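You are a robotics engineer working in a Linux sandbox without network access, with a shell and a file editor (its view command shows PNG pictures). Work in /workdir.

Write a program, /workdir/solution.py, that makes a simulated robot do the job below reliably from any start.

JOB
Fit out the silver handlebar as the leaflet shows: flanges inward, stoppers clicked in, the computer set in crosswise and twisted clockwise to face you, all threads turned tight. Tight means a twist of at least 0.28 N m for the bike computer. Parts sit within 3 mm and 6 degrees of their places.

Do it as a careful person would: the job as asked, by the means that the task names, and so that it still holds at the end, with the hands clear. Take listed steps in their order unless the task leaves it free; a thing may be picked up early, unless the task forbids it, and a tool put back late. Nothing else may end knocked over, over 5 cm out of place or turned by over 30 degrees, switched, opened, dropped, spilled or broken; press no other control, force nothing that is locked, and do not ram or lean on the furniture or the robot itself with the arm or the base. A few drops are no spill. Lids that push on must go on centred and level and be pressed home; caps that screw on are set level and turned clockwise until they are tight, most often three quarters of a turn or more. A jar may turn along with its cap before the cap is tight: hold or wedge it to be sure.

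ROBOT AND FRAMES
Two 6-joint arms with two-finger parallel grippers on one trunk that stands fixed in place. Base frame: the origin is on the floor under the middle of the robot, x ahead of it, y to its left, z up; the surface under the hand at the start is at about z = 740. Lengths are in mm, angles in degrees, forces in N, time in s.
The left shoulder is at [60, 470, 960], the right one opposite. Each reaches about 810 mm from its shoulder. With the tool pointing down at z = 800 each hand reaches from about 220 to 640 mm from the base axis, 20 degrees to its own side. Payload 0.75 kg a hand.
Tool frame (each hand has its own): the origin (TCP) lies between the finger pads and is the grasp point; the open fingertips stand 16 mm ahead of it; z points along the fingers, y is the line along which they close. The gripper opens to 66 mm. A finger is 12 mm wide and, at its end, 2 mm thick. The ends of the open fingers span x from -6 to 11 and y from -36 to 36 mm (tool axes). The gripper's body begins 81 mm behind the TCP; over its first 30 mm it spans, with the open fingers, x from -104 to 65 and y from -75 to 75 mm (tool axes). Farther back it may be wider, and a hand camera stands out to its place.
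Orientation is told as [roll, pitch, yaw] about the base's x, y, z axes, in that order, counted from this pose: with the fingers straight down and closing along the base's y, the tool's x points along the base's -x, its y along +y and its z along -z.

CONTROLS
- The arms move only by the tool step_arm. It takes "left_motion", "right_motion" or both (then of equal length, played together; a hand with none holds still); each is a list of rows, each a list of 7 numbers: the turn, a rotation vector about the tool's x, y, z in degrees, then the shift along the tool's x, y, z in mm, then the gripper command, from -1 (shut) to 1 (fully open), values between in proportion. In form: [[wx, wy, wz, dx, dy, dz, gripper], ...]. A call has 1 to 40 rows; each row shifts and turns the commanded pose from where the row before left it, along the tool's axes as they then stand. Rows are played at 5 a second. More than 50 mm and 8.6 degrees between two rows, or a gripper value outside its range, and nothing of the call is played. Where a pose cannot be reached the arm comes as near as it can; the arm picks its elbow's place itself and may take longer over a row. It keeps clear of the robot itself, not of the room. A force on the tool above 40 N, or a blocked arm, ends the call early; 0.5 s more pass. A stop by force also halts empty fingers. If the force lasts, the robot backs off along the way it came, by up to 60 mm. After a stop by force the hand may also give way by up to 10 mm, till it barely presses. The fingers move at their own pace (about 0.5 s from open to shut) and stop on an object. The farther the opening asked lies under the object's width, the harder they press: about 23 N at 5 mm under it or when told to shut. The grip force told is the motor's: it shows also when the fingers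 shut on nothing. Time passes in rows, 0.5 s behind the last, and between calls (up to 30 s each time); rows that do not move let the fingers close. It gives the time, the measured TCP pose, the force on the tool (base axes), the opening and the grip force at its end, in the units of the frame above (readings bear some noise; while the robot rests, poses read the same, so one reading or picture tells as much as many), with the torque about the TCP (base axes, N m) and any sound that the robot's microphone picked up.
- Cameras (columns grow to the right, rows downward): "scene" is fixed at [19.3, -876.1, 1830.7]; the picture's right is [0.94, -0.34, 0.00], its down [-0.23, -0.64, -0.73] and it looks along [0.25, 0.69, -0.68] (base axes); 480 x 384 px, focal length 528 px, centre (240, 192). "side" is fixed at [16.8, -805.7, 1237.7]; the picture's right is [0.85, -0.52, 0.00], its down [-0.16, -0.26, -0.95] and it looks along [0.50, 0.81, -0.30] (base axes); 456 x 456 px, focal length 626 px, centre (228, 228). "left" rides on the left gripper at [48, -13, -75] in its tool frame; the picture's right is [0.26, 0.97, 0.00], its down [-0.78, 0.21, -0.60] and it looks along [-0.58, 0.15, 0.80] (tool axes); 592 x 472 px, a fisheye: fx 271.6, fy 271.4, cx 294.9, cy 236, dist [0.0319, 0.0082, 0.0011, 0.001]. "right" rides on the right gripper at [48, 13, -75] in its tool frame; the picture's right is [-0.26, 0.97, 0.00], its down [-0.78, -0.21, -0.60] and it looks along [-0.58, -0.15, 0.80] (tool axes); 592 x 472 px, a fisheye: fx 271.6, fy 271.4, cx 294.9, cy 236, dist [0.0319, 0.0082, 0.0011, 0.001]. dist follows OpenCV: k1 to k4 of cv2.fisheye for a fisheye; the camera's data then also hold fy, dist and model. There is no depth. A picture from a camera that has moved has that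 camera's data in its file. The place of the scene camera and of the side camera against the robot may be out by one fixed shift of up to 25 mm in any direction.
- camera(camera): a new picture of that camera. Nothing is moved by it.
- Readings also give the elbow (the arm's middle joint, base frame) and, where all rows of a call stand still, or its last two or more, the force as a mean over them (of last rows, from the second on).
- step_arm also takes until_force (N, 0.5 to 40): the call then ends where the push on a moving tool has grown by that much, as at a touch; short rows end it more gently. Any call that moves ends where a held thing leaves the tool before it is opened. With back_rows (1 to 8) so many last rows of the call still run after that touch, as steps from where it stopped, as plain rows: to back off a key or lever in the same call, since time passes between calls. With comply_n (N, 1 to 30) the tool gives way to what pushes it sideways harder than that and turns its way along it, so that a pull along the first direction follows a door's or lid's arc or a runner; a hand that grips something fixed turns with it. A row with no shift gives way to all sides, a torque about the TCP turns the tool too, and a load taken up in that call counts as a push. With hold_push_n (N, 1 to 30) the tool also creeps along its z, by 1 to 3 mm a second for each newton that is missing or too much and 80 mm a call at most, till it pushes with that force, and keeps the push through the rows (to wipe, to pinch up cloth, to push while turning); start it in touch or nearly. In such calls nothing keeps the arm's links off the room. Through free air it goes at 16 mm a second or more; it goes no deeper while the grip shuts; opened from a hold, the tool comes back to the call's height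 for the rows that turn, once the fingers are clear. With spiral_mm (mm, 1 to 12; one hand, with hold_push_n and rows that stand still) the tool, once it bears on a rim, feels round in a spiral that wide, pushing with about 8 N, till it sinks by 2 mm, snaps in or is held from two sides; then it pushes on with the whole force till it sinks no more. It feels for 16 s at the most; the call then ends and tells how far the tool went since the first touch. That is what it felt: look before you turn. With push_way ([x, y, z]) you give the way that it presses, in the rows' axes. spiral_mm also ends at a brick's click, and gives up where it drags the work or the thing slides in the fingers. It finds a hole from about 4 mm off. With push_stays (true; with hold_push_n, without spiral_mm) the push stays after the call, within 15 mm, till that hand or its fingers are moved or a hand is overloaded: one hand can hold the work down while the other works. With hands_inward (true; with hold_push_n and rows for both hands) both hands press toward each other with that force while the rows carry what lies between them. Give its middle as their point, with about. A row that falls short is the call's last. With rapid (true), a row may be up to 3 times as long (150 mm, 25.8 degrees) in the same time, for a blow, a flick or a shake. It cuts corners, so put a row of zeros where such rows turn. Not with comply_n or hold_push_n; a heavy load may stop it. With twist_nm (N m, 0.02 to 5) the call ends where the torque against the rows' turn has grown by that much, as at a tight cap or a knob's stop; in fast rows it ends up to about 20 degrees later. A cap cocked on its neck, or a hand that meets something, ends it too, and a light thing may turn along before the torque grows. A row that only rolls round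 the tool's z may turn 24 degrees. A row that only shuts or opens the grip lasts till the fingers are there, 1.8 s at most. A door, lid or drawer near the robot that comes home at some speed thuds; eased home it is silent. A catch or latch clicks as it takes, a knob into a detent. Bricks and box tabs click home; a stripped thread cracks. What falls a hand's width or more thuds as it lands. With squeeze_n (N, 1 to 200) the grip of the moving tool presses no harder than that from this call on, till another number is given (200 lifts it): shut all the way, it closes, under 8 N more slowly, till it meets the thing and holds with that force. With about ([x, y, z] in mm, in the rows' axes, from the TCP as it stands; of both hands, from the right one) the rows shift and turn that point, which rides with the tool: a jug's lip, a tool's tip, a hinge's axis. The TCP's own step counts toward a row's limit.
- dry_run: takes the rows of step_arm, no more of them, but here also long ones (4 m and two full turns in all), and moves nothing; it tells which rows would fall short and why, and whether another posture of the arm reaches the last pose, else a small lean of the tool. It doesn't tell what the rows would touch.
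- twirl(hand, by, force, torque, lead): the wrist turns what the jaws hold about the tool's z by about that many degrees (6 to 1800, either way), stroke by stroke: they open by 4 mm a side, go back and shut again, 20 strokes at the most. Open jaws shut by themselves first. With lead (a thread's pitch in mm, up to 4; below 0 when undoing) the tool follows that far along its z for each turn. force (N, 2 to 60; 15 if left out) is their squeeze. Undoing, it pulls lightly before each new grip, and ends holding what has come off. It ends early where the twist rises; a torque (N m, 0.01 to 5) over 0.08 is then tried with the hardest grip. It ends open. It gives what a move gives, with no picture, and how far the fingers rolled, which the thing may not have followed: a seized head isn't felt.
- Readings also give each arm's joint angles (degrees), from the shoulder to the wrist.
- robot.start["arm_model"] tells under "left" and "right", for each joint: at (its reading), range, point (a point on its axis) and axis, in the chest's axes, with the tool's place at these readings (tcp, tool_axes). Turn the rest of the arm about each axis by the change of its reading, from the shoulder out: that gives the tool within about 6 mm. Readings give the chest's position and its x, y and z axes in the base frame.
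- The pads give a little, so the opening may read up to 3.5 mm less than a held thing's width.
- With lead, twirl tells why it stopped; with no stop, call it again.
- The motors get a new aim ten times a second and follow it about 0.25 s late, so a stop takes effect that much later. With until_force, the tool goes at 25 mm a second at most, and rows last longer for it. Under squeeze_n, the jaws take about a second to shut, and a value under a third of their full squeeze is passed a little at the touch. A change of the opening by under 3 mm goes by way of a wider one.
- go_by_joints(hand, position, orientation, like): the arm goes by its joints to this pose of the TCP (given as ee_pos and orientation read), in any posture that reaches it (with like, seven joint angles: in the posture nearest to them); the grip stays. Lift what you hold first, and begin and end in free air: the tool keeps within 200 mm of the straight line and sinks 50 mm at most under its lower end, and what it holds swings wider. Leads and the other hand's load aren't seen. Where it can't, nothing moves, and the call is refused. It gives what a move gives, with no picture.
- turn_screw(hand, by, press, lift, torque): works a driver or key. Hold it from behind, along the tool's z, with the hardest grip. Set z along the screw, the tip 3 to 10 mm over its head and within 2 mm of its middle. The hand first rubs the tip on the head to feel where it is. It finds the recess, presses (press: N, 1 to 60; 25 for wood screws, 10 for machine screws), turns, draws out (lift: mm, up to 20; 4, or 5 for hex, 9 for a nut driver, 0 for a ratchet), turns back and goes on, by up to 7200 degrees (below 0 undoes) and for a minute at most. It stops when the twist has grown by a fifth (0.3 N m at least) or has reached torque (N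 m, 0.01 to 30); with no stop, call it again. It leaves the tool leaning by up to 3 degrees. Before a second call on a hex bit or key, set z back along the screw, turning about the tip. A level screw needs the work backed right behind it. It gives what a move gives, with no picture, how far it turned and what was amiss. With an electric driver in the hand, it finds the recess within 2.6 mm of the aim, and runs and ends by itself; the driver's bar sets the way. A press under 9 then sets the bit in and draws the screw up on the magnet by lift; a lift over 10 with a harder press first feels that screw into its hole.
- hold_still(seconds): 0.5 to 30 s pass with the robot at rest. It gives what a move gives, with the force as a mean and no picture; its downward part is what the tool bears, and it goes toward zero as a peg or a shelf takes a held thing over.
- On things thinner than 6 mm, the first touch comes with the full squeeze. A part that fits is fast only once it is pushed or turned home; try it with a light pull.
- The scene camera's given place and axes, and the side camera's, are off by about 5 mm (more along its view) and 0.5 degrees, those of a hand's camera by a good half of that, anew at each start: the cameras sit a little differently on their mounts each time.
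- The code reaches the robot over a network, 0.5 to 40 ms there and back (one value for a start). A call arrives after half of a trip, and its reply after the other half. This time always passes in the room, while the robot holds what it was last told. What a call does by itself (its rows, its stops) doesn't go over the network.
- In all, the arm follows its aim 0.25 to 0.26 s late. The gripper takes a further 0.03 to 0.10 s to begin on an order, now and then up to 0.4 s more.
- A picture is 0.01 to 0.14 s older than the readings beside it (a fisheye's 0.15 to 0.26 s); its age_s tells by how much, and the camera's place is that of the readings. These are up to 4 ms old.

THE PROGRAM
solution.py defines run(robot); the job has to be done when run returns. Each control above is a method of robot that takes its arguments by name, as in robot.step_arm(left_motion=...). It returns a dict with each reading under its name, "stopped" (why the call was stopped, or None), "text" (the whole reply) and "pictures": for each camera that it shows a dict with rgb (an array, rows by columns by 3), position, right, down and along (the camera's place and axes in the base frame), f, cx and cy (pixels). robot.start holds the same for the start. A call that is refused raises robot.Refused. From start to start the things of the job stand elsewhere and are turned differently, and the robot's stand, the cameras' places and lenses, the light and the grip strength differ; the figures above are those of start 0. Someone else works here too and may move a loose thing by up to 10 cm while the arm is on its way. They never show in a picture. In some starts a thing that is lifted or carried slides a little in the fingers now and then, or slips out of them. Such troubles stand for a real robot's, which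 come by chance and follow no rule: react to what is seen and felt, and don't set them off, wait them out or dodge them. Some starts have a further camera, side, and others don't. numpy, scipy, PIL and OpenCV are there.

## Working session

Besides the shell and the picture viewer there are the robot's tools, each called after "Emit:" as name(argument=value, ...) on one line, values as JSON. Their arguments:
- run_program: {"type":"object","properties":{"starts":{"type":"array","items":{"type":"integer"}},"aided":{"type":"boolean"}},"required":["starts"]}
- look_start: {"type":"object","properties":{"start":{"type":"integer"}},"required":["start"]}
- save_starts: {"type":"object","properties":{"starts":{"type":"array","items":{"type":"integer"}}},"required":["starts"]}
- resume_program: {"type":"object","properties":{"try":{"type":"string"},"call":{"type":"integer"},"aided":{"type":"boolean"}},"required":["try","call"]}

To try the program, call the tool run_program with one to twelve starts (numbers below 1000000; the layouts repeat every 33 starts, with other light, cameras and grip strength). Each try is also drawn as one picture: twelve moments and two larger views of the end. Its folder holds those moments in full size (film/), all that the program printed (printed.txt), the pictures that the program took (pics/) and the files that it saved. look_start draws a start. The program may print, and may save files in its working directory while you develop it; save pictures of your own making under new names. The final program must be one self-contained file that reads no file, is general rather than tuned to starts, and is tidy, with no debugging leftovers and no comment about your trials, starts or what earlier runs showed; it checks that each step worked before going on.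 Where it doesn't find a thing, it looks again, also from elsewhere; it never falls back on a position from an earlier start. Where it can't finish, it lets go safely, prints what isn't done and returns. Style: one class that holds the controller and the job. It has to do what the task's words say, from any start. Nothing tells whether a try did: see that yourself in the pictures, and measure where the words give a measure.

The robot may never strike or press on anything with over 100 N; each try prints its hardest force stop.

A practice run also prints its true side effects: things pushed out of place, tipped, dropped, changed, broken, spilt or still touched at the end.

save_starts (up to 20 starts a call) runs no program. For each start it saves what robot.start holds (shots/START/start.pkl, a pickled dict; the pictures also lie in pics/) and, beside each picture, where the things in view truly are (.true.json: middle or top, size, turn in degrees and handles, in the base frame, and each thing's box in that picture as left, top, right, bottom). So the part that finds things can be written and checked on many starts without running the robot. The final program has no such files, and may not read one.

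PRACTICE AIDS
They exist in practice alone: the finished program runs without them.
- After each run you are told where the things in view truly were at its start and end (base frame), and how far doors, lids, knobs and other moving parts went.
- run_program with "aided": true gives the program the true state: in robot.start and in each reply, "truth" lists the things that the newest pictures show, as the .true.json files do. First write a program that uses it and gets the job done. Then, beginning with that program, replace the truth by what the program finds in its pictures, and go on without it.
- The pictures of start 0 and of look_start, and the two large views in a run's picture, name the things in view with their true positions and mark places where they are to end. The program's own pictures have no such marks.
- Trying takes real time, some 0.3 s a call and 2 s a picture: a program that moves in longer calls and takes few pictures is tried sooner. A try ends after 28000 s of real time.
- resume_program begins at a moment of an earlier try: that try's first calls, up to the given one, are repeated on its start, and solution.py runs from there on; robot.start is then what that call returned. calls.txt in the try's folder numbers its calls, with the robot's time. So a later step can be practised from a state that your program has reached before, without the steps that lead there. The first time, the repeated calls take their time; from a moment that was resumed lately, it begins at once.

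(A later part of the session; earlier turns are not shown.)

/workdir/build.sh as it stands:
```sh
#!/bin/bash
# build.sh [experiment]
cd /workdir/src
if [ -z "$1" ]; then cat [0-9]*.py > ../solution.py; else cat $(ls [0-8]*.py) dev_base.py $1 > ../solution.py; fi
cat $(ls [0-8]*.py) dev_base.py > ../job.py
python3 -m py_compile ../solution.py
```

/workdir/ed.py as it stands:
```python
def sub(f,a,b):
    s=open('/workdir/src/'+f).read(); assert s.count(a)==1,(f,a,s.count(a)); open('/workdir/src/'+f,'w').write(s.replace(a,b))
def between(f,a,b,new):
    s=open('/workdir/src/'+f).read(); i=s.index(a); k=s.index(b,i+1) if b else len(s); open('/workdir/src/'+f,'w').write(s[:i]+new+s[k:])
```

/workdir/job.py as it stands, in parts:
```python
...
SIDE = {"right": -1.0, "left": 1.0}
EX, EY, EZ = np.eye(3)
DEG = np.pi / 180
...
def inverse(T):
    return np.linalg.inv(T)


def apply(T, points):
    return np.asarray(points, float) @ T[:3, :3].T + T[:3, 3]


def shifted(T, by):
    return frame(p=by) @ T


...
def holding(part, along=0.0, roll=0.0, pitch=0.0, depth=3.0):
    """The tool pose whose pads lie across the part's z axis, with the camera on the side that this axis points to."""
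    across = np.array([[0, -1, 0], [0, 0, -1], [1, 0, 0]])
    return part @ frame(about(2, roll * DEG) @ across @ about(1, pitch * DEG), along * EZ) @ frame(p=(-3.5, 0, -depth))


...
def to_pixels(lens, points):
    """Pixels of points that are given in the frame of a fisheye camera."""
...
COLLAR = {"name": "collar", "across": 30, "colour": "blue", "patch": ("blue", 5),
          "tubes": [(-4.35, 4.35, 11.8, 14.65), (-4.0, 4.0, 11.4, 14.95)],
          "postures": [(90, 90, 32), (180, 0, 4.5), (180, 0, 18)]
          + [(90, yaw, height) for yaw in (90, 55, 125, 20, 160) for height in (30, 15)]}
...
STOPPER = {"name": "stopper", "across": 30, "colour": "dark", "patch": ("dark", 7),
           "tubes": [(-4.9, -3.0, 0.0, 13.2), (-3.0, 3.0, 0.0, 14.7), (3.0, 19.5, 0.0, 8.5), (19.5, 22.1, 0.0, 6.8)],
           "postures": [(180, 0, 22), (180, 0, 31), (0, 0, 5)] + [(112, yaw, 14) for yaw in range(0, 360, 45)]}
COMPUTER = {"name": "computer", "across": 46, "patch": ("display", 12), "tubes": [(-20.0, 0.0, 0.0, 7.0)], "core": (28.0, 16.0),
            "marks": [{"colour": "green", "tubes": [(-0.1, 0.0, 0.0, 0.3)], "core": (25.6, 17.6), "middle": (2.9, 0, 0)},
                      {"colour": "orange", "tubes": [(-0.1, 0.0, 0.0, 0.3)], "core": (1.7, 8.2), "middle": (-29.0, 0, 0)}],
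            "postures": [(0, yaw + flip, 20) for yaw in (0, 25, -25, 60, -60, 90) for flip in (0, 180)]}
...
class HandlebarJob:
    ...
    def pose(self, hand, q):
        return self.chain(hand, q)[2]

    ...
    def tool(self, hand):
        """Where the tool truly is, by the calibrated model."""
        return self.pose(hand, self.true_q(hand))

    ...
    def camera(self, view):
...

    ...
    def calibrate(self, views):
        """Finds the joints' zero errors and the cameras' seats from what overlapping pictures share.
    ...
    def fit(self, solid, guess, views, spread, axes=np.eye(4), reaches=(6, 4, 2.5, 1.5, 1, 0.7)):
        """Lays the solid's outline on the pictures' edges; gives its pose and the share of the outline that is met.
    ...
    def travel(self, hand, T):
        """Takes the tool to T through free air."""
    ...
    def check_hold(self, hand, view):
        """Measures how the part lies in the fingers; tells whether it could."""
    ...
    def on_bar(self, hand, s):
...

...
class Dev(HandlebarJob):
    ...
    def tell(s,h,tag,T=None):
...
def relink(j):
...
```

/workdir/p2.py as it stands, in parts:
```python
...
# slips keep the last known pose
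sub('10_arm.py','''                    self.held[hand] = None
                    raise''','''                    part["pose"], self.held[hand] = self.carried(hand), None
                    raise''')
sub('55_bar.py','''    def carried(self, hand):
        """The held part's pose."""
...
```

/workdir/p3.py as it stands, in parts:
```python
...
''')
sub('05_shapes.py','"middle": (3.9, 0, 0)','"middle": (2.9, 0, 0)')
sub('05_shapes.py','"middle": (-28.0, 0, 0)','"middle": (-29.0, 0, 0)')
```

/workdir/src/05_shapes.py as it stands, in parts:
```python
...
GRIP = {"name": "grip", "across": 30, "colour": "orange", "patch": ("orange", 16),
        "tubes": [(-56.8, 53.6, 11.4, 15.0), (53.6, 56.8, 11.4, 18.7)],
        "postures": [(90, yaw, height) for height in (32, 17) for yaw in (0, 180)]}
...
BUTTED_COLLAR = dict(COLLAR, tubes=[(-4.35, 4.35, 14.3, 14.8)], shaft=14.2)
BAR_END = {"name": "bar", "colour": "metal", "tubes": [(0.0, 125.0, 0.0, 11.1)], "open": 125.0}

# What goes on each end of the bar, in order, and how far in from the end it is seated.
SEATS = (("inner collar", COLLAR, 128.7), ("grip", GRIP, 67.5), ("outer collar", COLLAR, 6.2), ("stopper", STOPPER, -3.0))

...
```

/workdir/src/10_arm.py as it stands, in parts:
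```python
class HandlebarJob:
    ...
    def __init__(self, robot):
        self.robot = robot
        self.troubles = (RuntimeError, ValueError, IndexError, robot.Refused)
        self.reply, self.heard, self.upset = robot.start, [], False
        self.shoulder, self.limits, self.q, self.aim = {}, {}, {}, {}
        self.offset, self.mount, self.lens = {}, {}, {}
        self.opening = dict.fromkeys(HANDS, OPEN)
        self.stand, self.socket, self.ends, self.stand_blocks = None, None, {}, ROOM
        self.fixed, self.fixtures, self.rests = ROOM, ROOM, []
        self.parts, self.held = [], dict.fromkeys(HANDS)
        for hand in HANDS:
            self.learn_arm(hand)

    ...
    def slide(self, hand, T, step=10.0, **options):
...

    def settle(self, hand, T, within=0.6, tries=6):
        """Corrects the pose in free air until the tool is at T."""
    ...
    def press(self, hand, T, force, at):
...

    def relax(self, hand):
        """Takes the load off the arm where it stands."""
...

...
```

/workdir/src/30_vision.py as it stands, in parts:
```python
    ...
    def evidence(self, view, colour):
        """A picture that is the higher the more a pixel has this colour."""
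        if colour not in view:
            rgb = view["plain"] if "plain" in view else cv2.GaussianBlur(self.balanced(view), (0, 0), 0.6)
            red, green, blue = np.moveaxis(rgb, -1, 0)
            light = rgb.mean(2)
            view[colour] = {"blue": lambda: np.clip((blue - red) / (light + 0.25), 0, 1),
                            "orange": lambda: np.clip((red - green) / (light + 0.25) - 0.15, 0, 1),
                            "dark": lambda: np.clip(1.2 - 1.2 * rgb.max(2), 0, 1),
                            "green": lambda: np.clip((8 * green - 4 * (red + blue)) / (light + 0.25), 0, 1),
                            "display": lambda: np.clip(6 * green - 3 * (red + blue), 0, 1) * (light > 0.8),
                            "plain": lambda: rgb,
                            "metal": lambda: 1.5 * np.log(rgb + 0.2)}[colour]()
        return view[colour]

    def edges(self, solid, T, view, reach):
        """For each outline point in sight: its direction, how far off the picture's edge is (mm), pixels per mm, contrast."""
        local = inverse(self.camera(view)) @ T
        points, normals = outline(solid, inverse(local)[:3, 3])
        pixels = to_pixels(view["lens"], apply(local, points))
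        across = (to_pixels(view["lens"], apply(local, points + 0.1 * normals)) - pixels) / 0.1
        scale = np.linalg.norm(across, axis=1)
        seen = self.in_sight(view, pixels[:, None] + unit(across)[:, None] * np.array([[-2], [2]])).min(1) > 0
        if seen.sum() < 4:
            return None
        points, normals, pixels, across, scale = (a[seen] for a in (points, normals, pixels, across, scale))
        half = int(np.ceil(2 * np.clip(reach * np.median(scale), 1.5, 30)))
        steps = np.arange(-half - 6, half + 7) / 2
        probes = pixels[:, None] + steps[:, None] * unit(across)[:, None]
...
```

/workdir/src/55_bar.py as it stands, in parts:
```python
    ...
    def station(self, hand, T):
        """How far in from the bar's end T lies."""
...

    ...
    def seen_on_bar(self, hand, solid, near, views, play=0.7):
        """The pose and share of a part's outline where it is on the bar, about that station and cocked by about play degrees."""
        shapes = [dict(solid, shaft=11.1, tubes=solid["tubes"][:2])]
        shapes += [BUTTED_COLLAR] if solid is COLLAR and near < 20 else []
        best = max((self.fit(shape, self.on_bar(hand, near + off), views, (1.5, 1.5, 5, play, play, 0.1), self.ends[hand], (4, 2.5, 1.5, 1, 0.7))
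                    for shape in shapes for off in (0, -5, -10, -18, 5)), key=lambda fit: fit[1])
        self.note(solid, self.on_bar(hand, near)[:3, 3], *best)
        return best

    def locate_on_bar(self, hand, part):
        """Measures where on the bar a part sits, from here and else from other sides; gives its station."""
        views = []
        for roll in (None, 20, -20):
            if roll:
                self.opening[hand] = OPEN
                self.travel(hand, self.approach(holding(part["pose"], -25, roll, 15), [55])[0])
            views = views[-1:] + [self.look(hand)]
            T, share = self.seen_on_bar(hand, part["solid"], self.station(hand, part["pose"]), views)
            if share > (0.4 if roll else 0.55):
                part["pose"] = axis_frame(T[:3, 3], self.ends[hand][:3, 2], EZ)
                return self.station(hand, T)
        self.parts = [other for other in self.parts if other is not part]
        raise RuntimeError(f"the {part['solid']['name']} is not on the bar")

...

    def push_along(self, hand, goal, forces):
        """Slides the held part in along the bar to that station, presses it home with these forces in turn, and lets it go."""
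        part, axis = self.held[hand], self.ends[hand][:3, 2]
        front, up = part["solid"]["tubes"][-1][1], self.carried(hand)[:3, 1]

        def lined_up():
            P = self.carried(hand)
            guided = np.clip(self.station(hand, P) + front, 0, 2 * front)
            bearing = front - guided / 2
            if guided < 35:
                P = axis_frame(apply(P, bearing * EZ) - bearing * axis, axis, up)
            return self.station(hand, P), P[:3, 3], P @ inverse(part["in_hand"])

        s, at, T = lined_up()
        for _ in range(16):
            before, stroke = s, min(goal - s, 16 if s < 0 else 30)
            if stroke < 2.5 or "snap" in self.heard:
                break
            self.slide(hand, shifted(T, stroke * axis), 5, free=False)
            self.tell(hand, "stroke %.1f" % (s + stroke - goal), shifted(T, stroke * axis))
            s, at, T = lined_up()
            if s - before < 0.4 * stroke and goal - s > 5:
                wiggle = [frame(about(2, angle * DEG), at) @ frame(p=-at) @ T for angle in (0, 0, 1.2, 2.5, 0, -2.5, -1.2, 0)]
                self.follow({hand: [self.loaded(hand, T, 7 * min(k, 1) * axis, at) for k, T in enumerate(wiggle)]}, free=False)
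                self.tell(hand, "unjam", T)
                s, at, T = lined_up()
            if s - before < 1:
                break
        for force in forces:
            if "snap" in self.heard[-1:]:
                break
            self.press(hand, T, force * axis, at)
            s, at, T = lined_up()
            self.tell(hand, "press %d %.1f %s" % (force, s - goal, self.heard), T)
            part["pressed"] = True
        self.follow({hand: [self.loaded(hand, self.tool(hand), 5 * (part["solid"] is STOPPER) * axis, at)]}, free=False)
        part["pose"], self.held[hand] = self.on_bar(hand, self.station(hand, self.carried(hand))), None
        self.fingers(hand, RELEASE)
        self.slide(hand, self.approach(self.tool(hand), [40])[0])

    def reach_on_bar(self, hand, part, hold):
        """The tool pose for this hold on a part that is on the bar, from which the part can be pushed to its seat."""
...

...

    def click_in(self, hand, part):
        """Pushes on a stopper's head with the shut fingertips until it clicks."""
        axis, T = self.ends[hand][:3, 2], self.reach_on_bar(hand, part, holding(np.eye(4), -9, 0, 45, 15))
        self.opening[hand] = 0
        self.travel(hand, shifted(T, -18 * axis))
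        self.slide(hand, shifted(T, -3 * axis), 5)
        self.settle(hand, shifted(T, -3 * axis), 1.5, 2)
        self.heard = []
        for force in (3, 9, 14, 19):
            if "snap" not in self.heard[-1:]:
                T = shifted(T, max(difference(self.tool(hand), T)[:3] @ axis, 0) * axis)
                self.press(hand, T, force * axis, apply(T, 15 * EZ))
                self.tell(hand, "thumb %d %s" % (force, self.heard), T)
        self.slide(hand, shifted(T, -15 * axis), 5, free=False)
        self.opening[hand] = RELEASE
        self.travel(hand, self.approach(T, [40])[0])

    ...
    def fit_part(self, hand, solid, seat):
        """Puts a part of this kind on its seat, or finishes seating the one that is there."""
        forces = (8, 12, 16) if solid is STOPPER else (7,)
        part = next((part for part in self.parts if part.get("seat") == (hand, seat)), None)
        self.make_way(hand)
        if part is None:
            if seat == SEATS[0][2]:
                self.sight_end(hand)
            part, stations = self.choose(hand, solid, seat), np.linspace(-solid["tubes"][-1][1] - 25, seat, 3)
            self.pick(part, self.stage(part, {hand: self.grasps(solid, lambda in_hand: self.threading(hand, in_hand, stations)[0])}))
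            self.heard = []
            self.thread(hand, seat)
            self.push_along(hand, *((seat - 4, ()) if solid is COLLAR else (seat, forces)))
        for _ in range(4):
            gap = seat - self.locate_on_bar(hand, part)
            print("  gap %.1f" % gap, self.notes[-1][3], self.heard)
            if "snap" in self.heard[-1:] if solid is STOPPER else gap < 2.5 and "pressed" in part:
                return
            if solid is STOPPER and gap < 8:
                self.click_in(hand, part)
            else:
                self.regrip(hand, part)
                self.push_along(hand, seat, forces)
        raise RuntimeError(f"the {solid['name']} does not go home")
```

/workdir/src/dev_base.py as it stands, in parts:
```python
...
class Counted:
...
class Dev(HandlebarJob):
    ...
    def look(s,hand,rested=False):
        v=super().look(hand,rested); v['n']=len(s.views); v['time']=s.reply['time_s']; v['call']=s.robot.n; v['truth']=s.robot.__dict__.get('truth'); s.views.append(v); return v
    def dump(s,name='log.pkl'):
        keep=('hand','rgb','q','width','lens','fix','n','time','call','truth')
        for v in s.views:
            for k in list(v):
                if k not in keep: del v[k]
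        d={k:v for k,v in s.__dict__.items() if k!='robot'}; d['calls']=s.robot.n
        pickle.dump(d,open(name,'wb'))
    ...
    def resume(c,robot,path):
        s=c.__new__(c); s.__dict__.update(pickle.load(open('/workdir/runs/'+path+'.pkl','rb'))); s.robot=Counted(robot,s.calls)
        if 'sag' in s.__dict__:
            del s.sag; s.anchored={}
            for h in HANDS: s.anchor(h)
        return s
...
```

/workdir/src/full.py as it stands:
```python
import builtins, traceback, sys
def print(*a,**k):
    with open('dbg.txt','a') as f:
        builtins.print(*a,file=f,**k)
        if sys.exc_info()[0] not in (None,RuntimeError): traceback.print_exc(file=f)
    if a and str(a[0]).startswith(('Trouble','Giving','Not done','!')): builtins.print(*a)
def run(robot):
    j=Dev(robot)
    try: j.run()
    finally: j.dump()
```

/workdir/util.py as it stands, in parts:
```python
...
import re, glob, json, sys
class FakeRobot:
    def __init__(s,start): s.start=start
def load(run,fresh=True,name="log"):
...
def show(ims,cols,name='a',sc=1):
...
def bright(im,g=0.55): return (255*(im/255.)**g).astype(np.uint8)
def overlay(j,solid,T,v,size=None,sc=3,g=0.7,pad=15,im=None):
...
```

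```bash
cd /workdir && cat runs/035_start1/printed.txt | tail -3; tail -3 runs/035_start1/dbg.txt | cut -c1-150;  tail -2 runs/035_start12/dbg.txt | cut -c1-150; tail -2 runs/035_start11/dbg.txt | cut -c1-150; ls -la --time-style=full-iso runs/035_*/dbg.txt | awk '{print $7,$9}'; grep -A8 "at #186" runs/035_start2/dbg.txt | cut -c1-150; cat > t24.py <<'E'
from util import *
j=relink(load(sys.argv[1],fresh=False)); a,b=map(int,sys.argv[2:4]); ims=[]
for v in j.views:
    if a<=v['call']<=b:
        im=bright(v['rgb'],.6)[60:420,100:500].copy(); cv2.putText(im,'%d #%d %s'%(v['n'],v['call'],v['hand']),(2,12),0,.45,(255,255,0),1); ims.append(im)
        if len(sys.argv)>4: print(v['n'],[(t['centre'],t['yaw'],t['tilt']) for t in v['truth'] if sys.argv[4] in t['name']])
show(ims,min(len(ims),4),'a',.9)
E
python3 t24.py 035_start2 178 224 stopper
```

```text
MARK step4 call 188 t 274.8
  at #205 [-0.51 -0.19 -0.34  0.07  0.28  0.01] F [-3.0, 0.1, 0.9] w 45.7
  pre #219 [-0.91  0.01 -0.84 -0.17  0.14 -0.12] F [1.1, -0.5, -2.7] w 29.1
Fitted the left inner collar.
MARK step5 call 244 t 330.7
  stroke -30.1 #225 [ 0.23 -0.27 -0.18  0.17 -0.11 -0.06] F [-4.4, 4.2, 0.6] w 28.8
  stroke 0.0 #226 [-0.33 -0.62 -0.06  0.07  0.17 -0.24] F [-6.5, 5.3, -0.1] w 28.8
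22:13:33.212878549 runs/035_start0/dbg.txt
21:51:07.864878549 runs/035_start1/dbg.txt
21:51:02.520878549 runs/035_start11/dbg.txt
21:51:02.140878549 runs/035_start12/dbg.txt
22:12:43.688878549 runs/035_start16/dbg.txt
22:34:45.716878549 runs/035_start2/dbg.txt
22:12:37.060878549 runs/035_start21/dbg.txt
22:19:00.296878549 runs/035_start4/dbg.txt
  at #186 [-0.27  1.2  -0.4   0.36  0.13  0.03] F [-3.0, -2.3, 1.0] w 45.8
  pre #199 [ 0.67 -0.27  0.15  0.13  0.09 -0.25] F [2.7, -2.1, -0.3] w 28.2
   tip [ 0.52 -0.32 13.56] [0.45 0.54] 1.00 []
  stroke 0.0 #201 [ 0.31 -3.58 -0.62  0.39  0.25 -0.59] F [2.4, -3.5, -1.2] w 28.2
  stroke 0.0 #202 [-0.58 -3.31 -0.24  0.09  0.22 -0.46] F [-1.4, -0.5, 0.4] w 28.2
  press 8 -3.0 [] #203 [-0.24  0.   -0.25  0.58  0.17 -0.56] F [2.3, -13.0, 7.5] w 28.2
  press 12 -3.0 [] #204 [-0.17 -0.   -0.2   0.45 -0.01 -0.38] F [1.3, -14.5, 4.0] w 28.2
  press 16 -2.9 [] #205 [-0.25 -0.   -0.33  0.75 -0.05 -0.57] F [0.8, -16.2, 3.0] w 28.5
  gap -1.2 0.5739486 []Traceback (most recent call last):
  File "/workdir/t24.py", line 2, in <module>
    j=relink(load(sys.argv[1],fresh=False)); a,b=map(int,sys.argv[2:4]); ims=[]
             ~~~~^^^^^^^^^^^^^^^^^^^^^^^^^
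  File "/workdir/util.py", line 7, in load
    d=pickle.load(open(f'/workdir/runs/{run}/{name}.pkl','rb'))
AttributeError: Can't get attribute 'Refused' on <module '__main__' from '/workdir/t24.py'>
```

View /workdir/view/a.png

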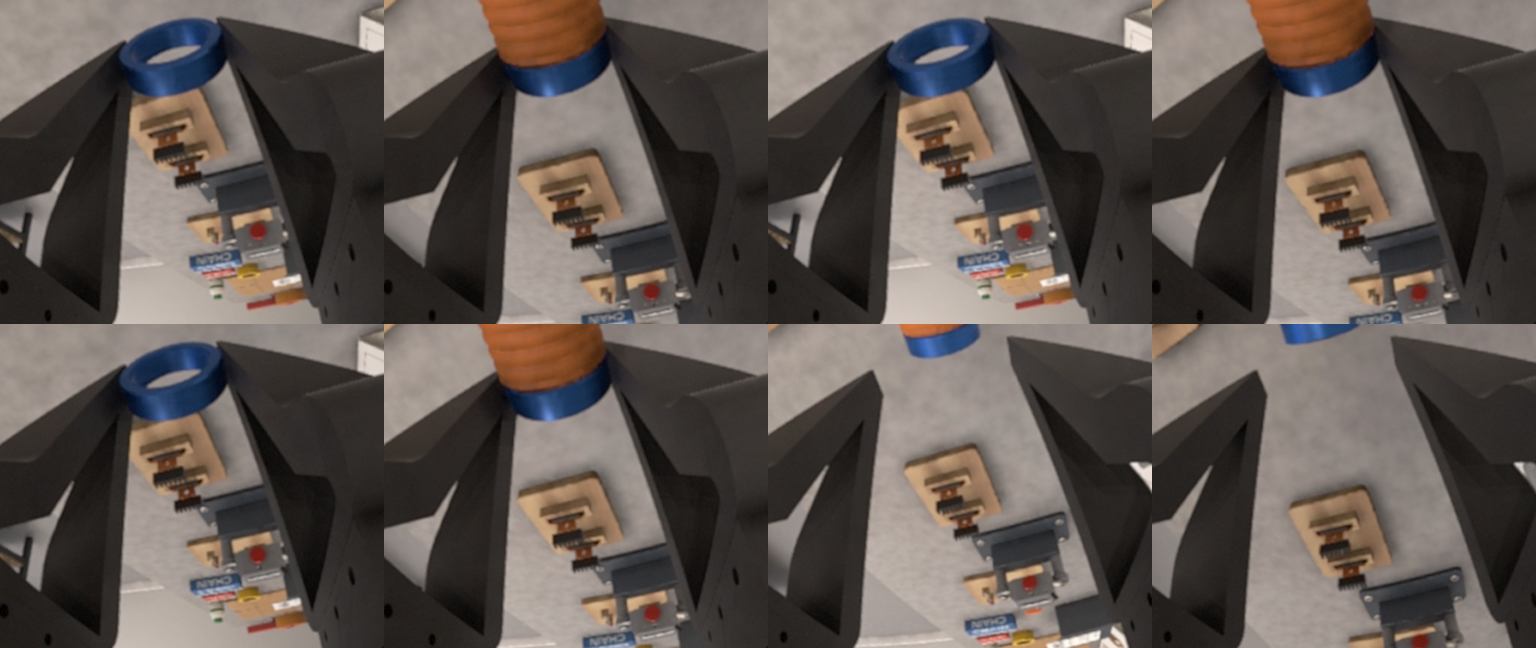

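```bash
cd /workdir && sed -i 's/^class FakeRobot:/import __main__; __main__.Refused=type("Refused",(Exception,),{})\nclass FakeRobot:/' util.py && python3 - <<'E'
from ed import *
sub('dev_base.py',"s.views.append(v); return v","s.views.append(dict(v,fix=v['fix'])); s.last=getattr(s,'last',[])[-45:]; return v")
sub('dev_base.py',"if k!='robot'}; d['calls']","if k not in('robot','troubles')}; d['calls']")
sub('dev_base.py',"    def dump(s","    def calibrate(s,views):\n        r=super().calibrate(views)\n        for v in views: s.views[v['n']]['fix']=v['fix']\n        return r\n    def dump(s")
sub('dev_base.py',"; s.last=getattr(s,'last',[])[-45:]","")
sub('dev_base.py',"s.robot=Counted(robot,s.calls)","s.robot=Counted(robot,s.calls); s.troubles=(RuntimeError,)")
E
./build.sh full.py; python3 t24.py 035_start2 178 224 stopper
```

```text
42 [([307.0, 67.0, 753.0], -142.0, 0), ([492.0, -253.0, 753.0], -50.0, 0)]
43 [([307.0, 67.0, 753.0], -142.0, 0), ([492.0, -253.0, 753.0], -50.0, 0)]
44 [([307.0, 67.0, 753.0], -142.0, 0), ([507.0, -512.0, 866.0], 170.0, 91)]
45 [([307.0, 67.0, 753.0], -142.0, 0), ([447.0, -472.0, 752.0], 8.0, 68)]
46 [([307.0, 67.0, 753.0], -142.0, 0), ([447.0, -472.0, 752.0], 8.0, 68)]
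47 [([307.0, 67.0, 753.0], -142.0, 0), ([447.0, -472.0, 752.0], 8.0, 68)]
```

View /workdir/view/a.png

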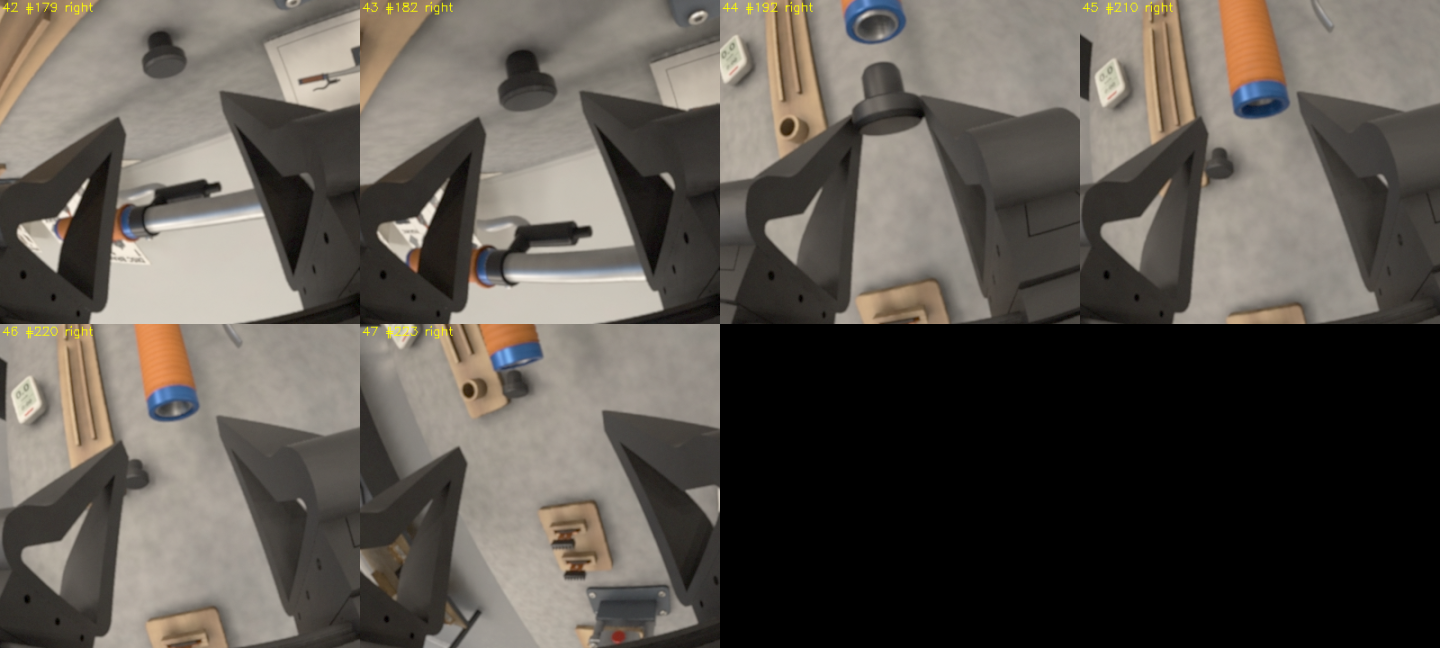

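```bash
cd /workdir && cat > t25.py <<'E'
from util import *
for run in ('035_start2','035_start4','035_start0','035_start21','035_start16','034_start12','034_start0','034_start5','034_start13','033_start26'):
  j=relink(load(run,fresh=False)); k=0
  for v in j.views[20:]:
    h=v['hand']; tool=j.pose(h,v['q']+j.offset[h]); L=inverse(j.ends[h])@tool; s=L[2,3]; r=np.linalg.norm(L[:2,3])
    st=[t for t in v['truth'] if t['name']=='bar end stopper' and t['centre'][2]>850 and (t['centre'][1]-j.stand[1,3])*SIDE[h]>0]
    if st and v['width']<35 and -70<s<-25 and r<25:
        T,sh=j.fit(dict(COLLAR,tubes=[(-4.35,4.35,11.5,14.8)]),j.on_bar(h,4.7),[v],(2,2,2,.5,.5,.1),j.ends[h],(4,2.5,1.5,1,.7))
        n=[n for n in j.notes if n[0]=='stopper' and np.linalg.norm(n[1]-tool[:3,3])<15 and n[2] is not None][0]
        print(run[4:],v['n'],h,'pitch %.0f'%(np.arcsin(L[2,2])/DEG),'collar',(inverse(j.ends[h])@T)[:3,3],'%.2f'%sh,'| held',(inverse(tool)@n[2])[:3,3],'%.2f'%n[3])
    if v['width']>35 and L[2,2]>.4 and -70<s<0 and r<70 and (st or run=='035_start2') and k<4:
        out=[]; k+=1
        for shape in (dict(STOPPER,tubes=STOPPER['tubes'][:2]),):
            T,sh=max((j.fit(shape,j.on_bar(h,-3+off),[v],(1.5,1.5,5,.7,.7,.1),j.ends[h],(4,2.5,1.5,1,.7)) for off in (0,-5,-10,-18,5)),key=lambda f:f[1])
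            out+=[(inverse(j.ends[h])@T)[:3,3],'%.2f'%sh]
        print('      on bar',bool(st),v['n'],*out)
E
python3 t25.py
```

```text
start2 44 right pitch 45 collar [-0.28 -0.41  5.16] 0.81 | held [ 5.82  0.32 10.12] 1.00
      on bar False 45 [-0.16  0.57 -2.8 ] 0.63
      on bar False 46 [-0.29  0.41  1.9 ] 0.54
      on bar False 48 [-0.08  0.42  2.45] 0.57
      on bar False 50 [-0.19  0.43  2.49] 0.62
start2 204 left pitch 28 collar [0.19 0.83 4.64] 0.84 | held [ 7.99 -0.04  6.44] 0.89
start4 42 right pitch 45 collar [ 0.23 -1.23  4.79] 0.80 | held [ 6.94  0.31 10.3 ] 1.00
      on bar True 43 [ -0.28   0.18 -10.48] 0.68
      on bar True 44 [-0.02  0.13 -4.17] 1.00
start4 68 left pitch 45 collar [ 0.25 -0.11  4.29] 0.80 | held [ 8.66  0.21 14.03] 1.00
      on bar True 69 [-0.16  0.88 -4.72] 0.91
start0 42 right pitch 46 collar [0.03 0.46 4.87] 0.79 | held [ 6.77  0.35 10.86] 1.00
      on bar True 43 [ 0.02  0.9  -4.2 ] 0.83
start0 66 left pitch 46 collar [-0.3  -0.18  4.84] 0.81 | held [ 6.3   0.48 10.31] 0.96
      on bar True 67 [-0.2   0.14 -6.02] 0.81
      on bar True 68 [ 0.05  0.09 -4.33] 0.74
start21 42 right pitch 60 collar [-0.1  -0.06  4.27] 0.76 | held [ 5.73  0.35 11.35] 1.00
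      on bar True 43 [-0.39  0.61 -5.32] 0.89
start21 68 left pitch 45 collar [0.24 0.63 4.34] 0.80 | held [ 8.58  0.3  10.02] 0.99
      on bar True 69 [ 0.06  0.66 -4.74] 0.82
start16 42 right pitch 45 collar [0.06 0.07 4.25] 0.81 | held [ 6.77  0.3  11.07] 0.97
      on bar True 43 [ 0.02  0.53 -4.76] 0.77
start16 66 left pitch 45 collar [0.22 0.36 4.56] 0.81 | held [7.97 0.43 9.44] 0.99
      on bar True 67 [ 0.16  0.46 -4.16] 0.84
start12 46 right pitch 45 collar [-0.07 -0.4   4.51] 0.79 | held [ 6.83  0.29 10.35] 1.00
      on bar True 47 [-0.08  0.   -4.88] 0.77
start12 72 left pitch 45 collar [ 0.   -0.05  4.47] 0.78 | held [ 8.09  0.16 11.47] 1.00
      on bar True 73 [ 0.2   0.47 -4.64] 0.81
start0 42 right pitch 45 collar [ 0.06 -0.49  4.86] 0.80 | held [ 7.25  0.3  10.81] 0.99
      on bar True 43 [ 0.01 -0.08 -4.91] 0.78
      on bar True 44 [-0.22 -0.68 -5.87] 0.78
      on bar True 45 [-0.01 -0.62 -5.94] 0.79
      on bar True 46 [-0.17 -0.53 -5.65] 0.78
start0 93 left pitch 45 collar [-0.06  0.01  4.39] 0.81 | held [ 7.1   0.56 10.3 ] 0.99
start5 42 right pitch 45 collar [-0.13  0.69  4.49] 0.80 | held [ 6.58  0.13 10.49] 0.99
      on bar True 43 [-0.28  0.05 -5.5 ] 0.79
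      on bar True 44 [-0.1   0.38 -4.22] 0.78
start5 67 left pitch 45 collar [ 0.11 -0.17  4.88] 0.80 | held [ 8.48  0.38 10.23] 1.00
      on bar True 68 [ 0.27  0.06 -4.06] 0.76
start13 44 right pitch 45 collar [ 0.18 -0.39  4.31] 0.81 | held [ 7.85  0.31 10.21] 1.00
      on bar True 45 [ 0.12  0.05 -5.11] 0.78
start13 68 left pitch 45 collar [0.33 0.35 4.39] 0.81 | held [ 7.    0.34 11.19] 0.99
      on bar True 69 [-0.05  0.3  -4.45] 0.77
start26 42 right pitch 45 collar [0.19 0.01 4.43] 0.81 | held [ 8.21  0.45 10.69] 1.00
start26 43 right pitch 45 collar [ 0.36 -0.13  4.78] 0.68 | held [-9.26 -1.86 -4.04] 1.00
start26 44 right pitch 46 collar [-0.    0.03  4.57] 0.80 | held [4.74 2.75 9.92] 1.00
      on bar True 46 [ 0.05  0.24 -4.5 ] 0.81
start26 91 left pitch 45 collar [0.04 0.37 4.05] 0.80 | held [ 7.71  0.2  11.67] 0.99
      on bar True 93 [ 0.2   0.11 -4.84] 0.83
```

```bash
cd /workdir && for r in 035_start4 035_start0; do grep -B7 -A7 -m1 "thumb" runs/$r/dbg.txt | cut -c1-150; echo; done; cp solution.py /tmp/keep.py; cat > solution.py <<'E'
import cv2, numpy as np
def run(robot):
    print(robot.start['right_ee_pos'], robot.start['right_force'])
    r=robot.camera(camera='right'); cv2.imwrite('z.png',np.array(r['pictures']['right']['rgb'],np.uint8)[:,:,::-1])
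    print([(t['centre'],t['yaw'],t['tilt']) for t in r['truth'] if 'stopper' in t['name']])
E
python3 - <<'E'
from util import *
j=load('035_start2',fresh=False)
calls=open('runs/035_start2/calls.txt').read().splitlines()
t0,t1=[float([c for c in calls if c.split()[0]==str(n)][0].split()[1]) for n in (199,209)]
for r,a,q in j.hist:
    if t0<=r['time_s']<=t1: print(r['time_s'],r['right_ee_pos'],r['right_orientation'],r['right_force'],r['right_wrist_torque'],r['right_width'],[l for l in r['text'].splitlines() if 'heard' in l])
E
```

```text
   tip [ 0.85 -0.81  7.03] [0.   0.27] 1.00 []
  stroke 0.0 #195 [ 0.5  -2.76 -0.03  0.    0.19 -0.15] F [-5.9, -3.3, 0.1] w 28.3
  stroke 0.0 #196 [-0.14 -2.67 -0.09  0.    0.19 -0.05] F [-5.5, -2.5, 1.1] w 28.3
  press 8 -2.3 [] #197 [ 0.11 -0.01 -0.02  0.04 -0.11  0.26] F [-2.8, -6.0, -3.3] w 28.3
  press 12 -2.2 [] #198 [ 0.11 -0.01  0.02 -0.06 -0.09  0.26] F [-1.7, -11.0, -4.8] w 28.5
  press 16 -2.1 [] #199 [ 0.15 -0.01  0.02 -0.05 -0.02  0.34] F [2.0, -14.0, -5.6] w 28.6
  gap 8.0 0.5958681 []
  thumb 3 [] #207 [-0.44  4.11  0.23  0.24 -0.1   0.04] F [3.0, -1.7, -0.6] w 0.0
  thumb 9 ['snap'] #208 [-0.76  1.59  0.34  0.27  0.04 -0.02] F [-4.2, -7.4, -2.3] w 0.0
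  gap 1.0 1.0 ['snap']
Fitted the right stopper.
MARK step4 call 212 t 282.1
  at #231 [ 0.88 -0.11 -0.13 -0.2  -0.06  0.23] F [3.6, -0.7, -2.4] w 45.8
  pre #244 [ 0.46 -0.35  0.23 -0.03 -0.1  -0.23] F [0.1, -1.0, 1.0] w 29.1
   tip [-0.24 -0.04  9.1 ] [-0.49  0.56] 1.00 []

   tip [-0.41  0.29 11.24] [-0.43 -0.02] 1.00 []
  stroke 0.0 #334 [ 0.19  2.86 -0.19 -0.07  0.03 -0.02] F [3.9, 2.8, -2.8] w 28.4
  stroke 0.0 #335 [-0.38  2.81 -0.03 -0.07  0.03  0.08] F [0.8, 1.6, -2.6] w 28.4
  press 8 -2.0 [] #336 [ 0.06  0.01 -0.03 -0.07  0.03 -0.12] F [1.3, 8.5, 1.1] w 28.4
  press 12 -1.6 [] #337 [-0.18 -0.   -0.15 -0.37  0.19  0.44] F [4.9, 15.0, 2.5] w 28.8
  press 16 -1.2 [] #338 [-0.08  0.01 -0.16 -0.37  0.11  0.21] F [1.6, 16.8, 0.6] w 28.8
  gap -0.5 0.79591835 []
  thumb 3 ['snap'] #348 [ 0.77  2.34 -1.53 -0.36  0.06  0.69] F [3.2, 6.0, 1.4] w 0.0
  gap -0.3 0.75510204 ['snap']
Fitted the left stopper.
MARK step8 call 352 t 507.2
  at #361 [ 0.67  0.37  0.32 -0.15 -0.24  0.08] F [2.2, -2.5, -2.9] w 61.9
  at #385 [ 0.61 -0.03 -0.81  0.06 -0.2   0.16] F [-1.1, -0.1, 2.0] w 62.0
  over 20 #396 [ 0.57  0.19  1.05  0.34  0.05 -0.09] F [-11.2, 4.6, -0.9] w 45.3
  over 20 #405 [-1.44  1.51 -0.88  0.63 -0.07 -0.32] F [-10.4, 3.3, -0.9] w 45.3

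292.0 [514.8, -510.9, 873.8] [-1.6, 48.6, -97.2] [2.7, -2.1, -0.3] [0.02, 0.01, 0.05] 28.2 []
298.2 [516.0, -491.3, 872.8] [-2.0, 49.0, -96.8] [-2.1, 1.4, -1.6] [-0.09, -0.07, -0.09] 28.2 []
299.2 [516.7, -489.3, 872.4] [-2.5, 48.8, -98.2] [2.4, -3.5, -1.2] [0.07, -0.03, 0.1] 28.2 []
299.9 [516.7, -489.1, 872.3] [-2.4, 48.5, -98.0] [-1.4, -0.5, 0.4] [-0.01, -0.01, -0.07] 28.2 []
301.6 [516.8, -488.8, 872.5] [-2.4, 49.0, -98.1] [2.3, -13.0, 7.5] [0.0, 0.05, 0.09] 28.2 []
303.1 [516.5, -488.8, 872.8] [-2.1, 48.9, -97.7] [1.3, -14.5, 4.0] [-0.07, -0.01, 0.12] 28.2 []
304.6 [516.2, -488.7, 872.7] [-2.1, 49.2, -97.9] [0.8, -16.2, 3.0] [-0.17, -0.09, -0.1] 28.5 []
305.4 [516.1, -488.3, 872.4] [-2.5, 49.6, -98.7] [6.6, -8.8, 1.8] [0.03, 0.03, 0.02] 28.5 []
306.7 [513.8, -472.6, 871.8] [-3.3, 50.0, -97.4] [1.5, -0.8, 0.3] [-0.09, 0.02, 0.01] 43.8 []
308.1 [511.8, -500.9, 896.9] [-3.4, 50.0, -97.4] [-1.0, 0.1, -2.0] [-0.02, -0.05, 0.0] 43.8 ['heard: thud']
308.8 [512.0, -501.1, 897.3] [-3.3, 49.9, -97.3] [0.1, 0.4, -1.4] [-0.02, -0.07, -0.03] 43.8 []
```

Emit:
resume_program(try="035_start2", call=205, aided=true)

```text
start 2: the program ran to its end; ended at 305 s after 1 calls; force stops 0; side effects: hb outer right is still touched; hb plug right is still touched; picture: runs/036_start2/film.png
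truly, at the start (base frame, mm): lock collar middle [389.0, 247.0, 772.0], turned -161.0 degrees; lock collar middle [455.0, 71.0, 772.0], turned 21.0 degrees; flanged grip middle [422.0, 159.0, 772.0], turned 16.0 degrees; lock collar middle [400.0, -208.0, 772.0], turned 179.0 degrees; lock collar middle [400.0, -396.0, 772.0], turned 0.0 degrees; flanged grip middle [400.0, -303.0, 772.0], turned -4.0 degrees; bar end stopper middle [307.0, 67.0, 753.0], turned -142.0 degrees; bar end stopper middle [492.0, -253.0, 753.0], turned -50.0 degrees; bike computer middle [311.0, -312.0, 750.0], turned 15.0 degrees; left grip rest middle [435.0, 124.0, 756.0], turned -69.0 degrees; right grip rest middle [400.0, -340.0, 756.0], turned -90.0 degrees; handlebar leaflet middle [670.0, 3.0, 873.0], turned -95.0 degrees
truly, at the end (base frame, mm): lock collar middle [389.0, 247.0, 772.0], turned -161.0 degrees; lock collar middle [455.0, 71.0, 772.0], turned 21.0 degrees; flanged grip middle [422.0, 159.0, 772.0], turned 16.0 degrees; lock collar middle [527.0, -346.0, 865.0], turned -6.0 degrees; lock collar middle [514.0, -468.0, 865.0], turned -6.0 degrees; flanged grip middle [521.0, -407.0, 865.0], turned 174.0 degrees; bar end stopper middle [307.0, 67.0, 753.0], turned -142.0 degrees; bar end stopper middle [514.0, -471.0, 865.0], turned 167.0 degrees; bike computer middle [311.0, -312.0, 750.0], turned 15.0 degrees; finned pad middle [450.0, -661.0, 771.0], turned -90.0 degrees; right grip rest middle [400.0, -340.0, 756.0], turned -90.0 degrees; pad board middle [450.0, -685.0, 752.0], turned -90.0 degrees; finned pad middle [450.0, -713.0, 771.0], turned -90.0 degrees; cassette lockring middle [348.0, 572.0, 765.0], turned -90.0 degrees; sprocket spacer middle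 [430.0, 592.0, 767.0], turned -90.0 degrees; eleven tooth sprocket middle [348.0, 657.0, 766.0], turned -90.0 degrees
[516.2, -488.7, 872.8] [1.8, -17.7, 4.1]
[([307.0, 67.0, 753.0], -142.0, 0), ([514.0, -471.0, 865.0], 167.0, 93)]
```

```bash
cd /workdir && python3 - <<'E'
from ed import *
sub('30_vision.py','np.clip(1.2 - 1.2 * rgb.max(2), 0, 1)','np.clip(1.2 - 1.2 * rgb.max(2) - 1.5 * np.ptp(rgb, axis=2), 0, 1)')
sub('30_vision.py','''        pixels = to_pixels(view["lens"], apply(local, points))
        across''','''        if len(points) < 4:
            return None
        pixels = to_pixels(view["lens"], apply(local, points))
        across''')
E
./build.sh full.py; python3 t25.py | grep "on bar" | awk '{printf "%s %s %s %s | ", $3,$4,$(NF-1),$NF} END{print ""}'; cat > t26.py <<'E'
from util import *
ims=[]
for run in ('035_start0','035_start21','035_start16','035_start4'):
    j=relink(load(run,fresh=False))
    print(run,[round(float(n[3]),2) for n in j.notes if n[0]=='computer'])
    if run[-2:]=='t4': continue
    v=j.views[-1]; h=v['hand']; j.held[h]['solid']=COMPUTER; j.check_hold(h,v); print(j.notes[-1][3],j.held[h]['in_hand'][:3,3],[(t['centre'],t['yaw'],t['tilt']) for t in v['truth'] if 'computer' in t['name']])
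    T=j.notes[-1][2]; ims+=[overlay(j,COMPUTER['marks'][0],T,v,380,pad=40),cv2.resize((j.evidence(v,'green')*255).astype(np.uint8)[100:380,150:450],(380,355))]
show(ims,4)
E
python3 t26.py
```

```text
False 45 -0.53] 0.29 | False 46 5.52] 0.22 | False 48 5.61] 0.18 | False 50 5.84] 0.21 | True 43 -10.48] 0.66 | True 44 -4.14] 1.00 | True 69 -4.73] 1.00 | True 43 -4.21] 0.97 | True 67 -6.02] 0.82 | True 68 -4.41] 0.73 | True 43 -5.33] 0.94 | True 69 ] 0.88 | True 43 -4.75] 0.88 | True 67 ] 0.78 | True 47 -4.88] 0.79 | True 73 -4.63] 0.83 | True 43 ] 0.76 | True 44 -5.93] 0.81 | True 45 -5.88] 0.80 | True 46 -5.64] 0.80 | True 43 -5.49] 0.80 | True 44 -4.28] 0.79 | True 68 -4.12] 0.76 | True 45 -5.14] 0.82 | True 69 -4.42] 0.78 | True 46 ] 0.82 | True 93 -4.85] 0.83 | 
035_start0 [0.94, 0.99, 0.98, 0.85, 0.89, 0.81, 0.78, 0.78]
0.76306844 [-11.64   0.24  12.88] [([663.0, 87.0, 894.0], 0.0, 20)]
035_start21 [0.9, 0.93, 0.91]
0.843352 [-16.31   0.46  21.15] [([615.0, -16.0, 917.0], 1.0, 20)]
035_start16 [0.99, 0.97, 0.98, 1.0, 0.95, 0.87, 0.85]
0.8424423 [-8.55  0.51 10.76] [([617.0, -64.0, 894.0], 0.0, 12)]
035_start4 [0.98, 1.0, 1.0, 0.91, 0.9, 0.97, 0.98, 0.98, 0.95, 1.0, 1.0, 1.0, 1.0, 1.0, 1.0]
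```

View /workdir/view/a.png

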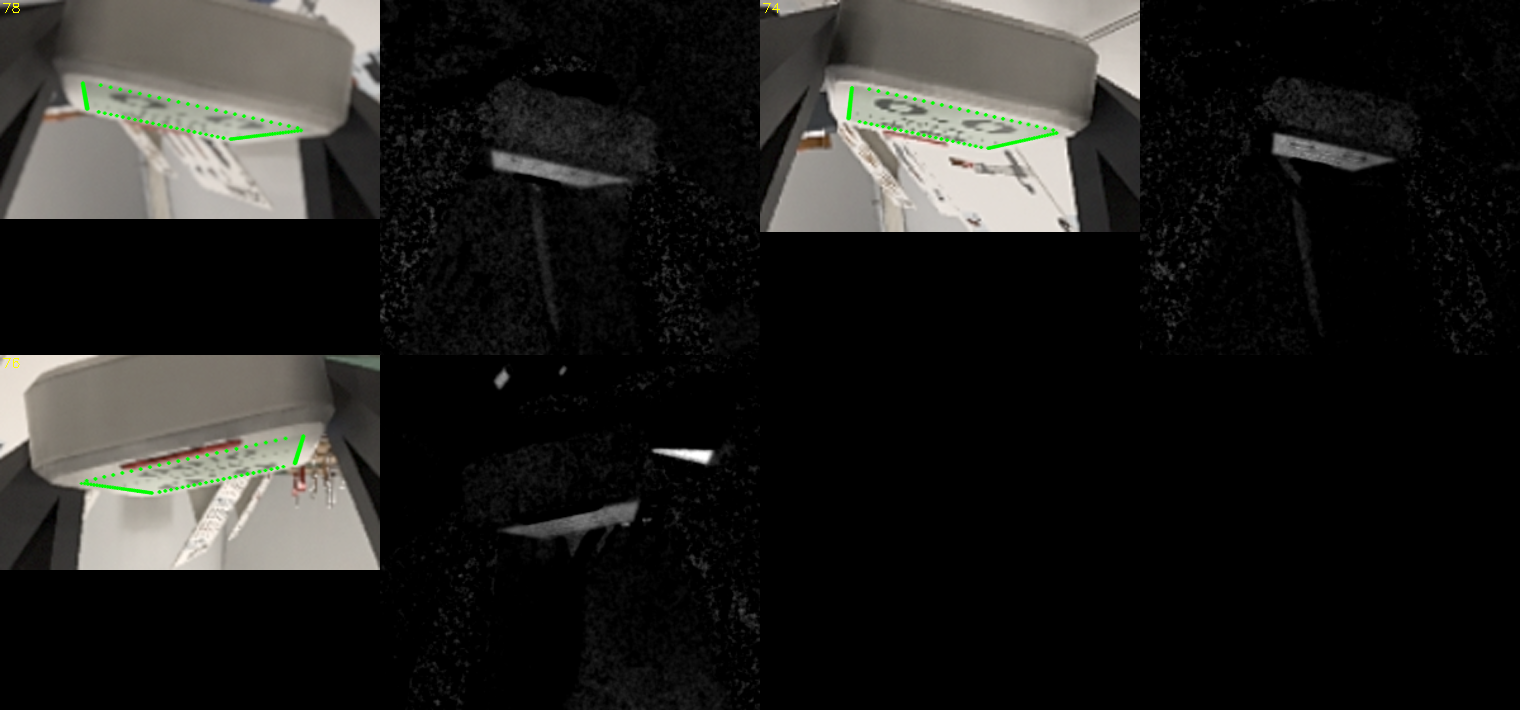

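```bash
cd /workdir && cat > p4.py <<'E'
from ed import *
between('55_bar.py','        shapes = [dict(solid, shaft','        best = max((self.fit(shape','''        shapes = [STOPPER_HEAD] if solid is STOPPER else [dict(solid, shaft=11.1)] + [BUTTED_COLLAR] * (solid is COLLAR and near < 20)
''')
sub('05_shapes.py','BAR_END = ','STOPPER_HEAD = dict(STOPPER, tubes=STOPPER["tubes"][:2])\nBAR_END = ')
sub('05_shapes.py','STOPPER, -3.0))','STOPPER, -4.4))')
sub('55_bar.py','share > (0.4 if roll else 0.55)','share > (0.45 if roll else 0.55)')
sub('55_bar.py','''    def push_along(self, hand, goal, forces):
        """Slides the held part in along the bar to that station, presses it home with these forces in turn, and lets it go."""''','''    def push_along(self, hand, goal, home):
        """Slides the held part in along the bar to that station, presses it home if told to, and lets it go."""''')
sub('55_bar.py','if stroke < 2.5 or "snap" in self.heard:','if stroke < 2.5:')
between('55_bar.py','        for force in forces:','        part["pose"], self.held[hand] = self.on_bar','''        if home:
            self.press(hand, T, 7 * axis, at)
            self.tell(hand, "press %.1f" % (lined_up()[0] - goal), T)
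        self.relax(hand)
        part["pressed"] = home
''')
between('55_bar.py','    def click_in','        self.slide(hand, shifted(T, -15','''    def click_in(self, hand, part):
        """Pushes on a stopper's head with the shut fingertips until it clicks."""
        axis, T = self.ends[hand][:3, 2], self.reach_on_bar(hand, part, holding(np.eye(4), -9, 0, 45, 15))
        self.opening[hand] = 0
        self.travel(hand, shifted(T, -18 * axis))
        self.slide(hand, shifted(T, -4 * axis), 5)
        self.settle(hand, shifted(T, -4 * axis), 1.5, 2)
        T = shifted(T, (part["seat"][1] - self.station(hand, part["pose"])) * axis)
        self.slide(hand, shifted(T, -2 * axis), 3, free=False)
        self.tell(hand, "near %s" % self.heard, T)
        for force in (9, 14, 19):
            self.press(hand, T, force * axis, apply(T, 15 * EZ))
            self.tell(hand, "thumb %d %s" % (force, self.heard), T)
            if "snap" in self.heard[-1:]:
                break
''')
sub('55_bar.py','''        forces = (8, 12, 16) if solid is STOPPER else (7,)
''','')
sub('55_bar.py','self.push_along(hand, *((seat - 4, ()) if solid is COLLAR else (seat, forces)))','self.push_along(hand, *((seat, True) if solid is GRIP else (seat - 4, False)))')
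sub('55_bar.py','gap < 2.5 and "pressed" in part','gap < 2.5 and part.get("pressed")')
sub('55_bar.py','gap < 8:','gap < 12:')
sub('55_bar.py','self.push_along(hand, seat, forces)','self.push_along(hand, *((seat - 4, False) if solid is STOPPER else (seat, True)))')
sub('10_arm.py','(RuntimeError, ValueError, IndexError, robot.Refused)','(RuntimeError, ValueError, IndexError, cv2.error, robot.Refused)')
E
python3 p4.py && ./build.sh full.py; rm -rf runs/035_start{1,11,12}
```

```text
(no output)
```

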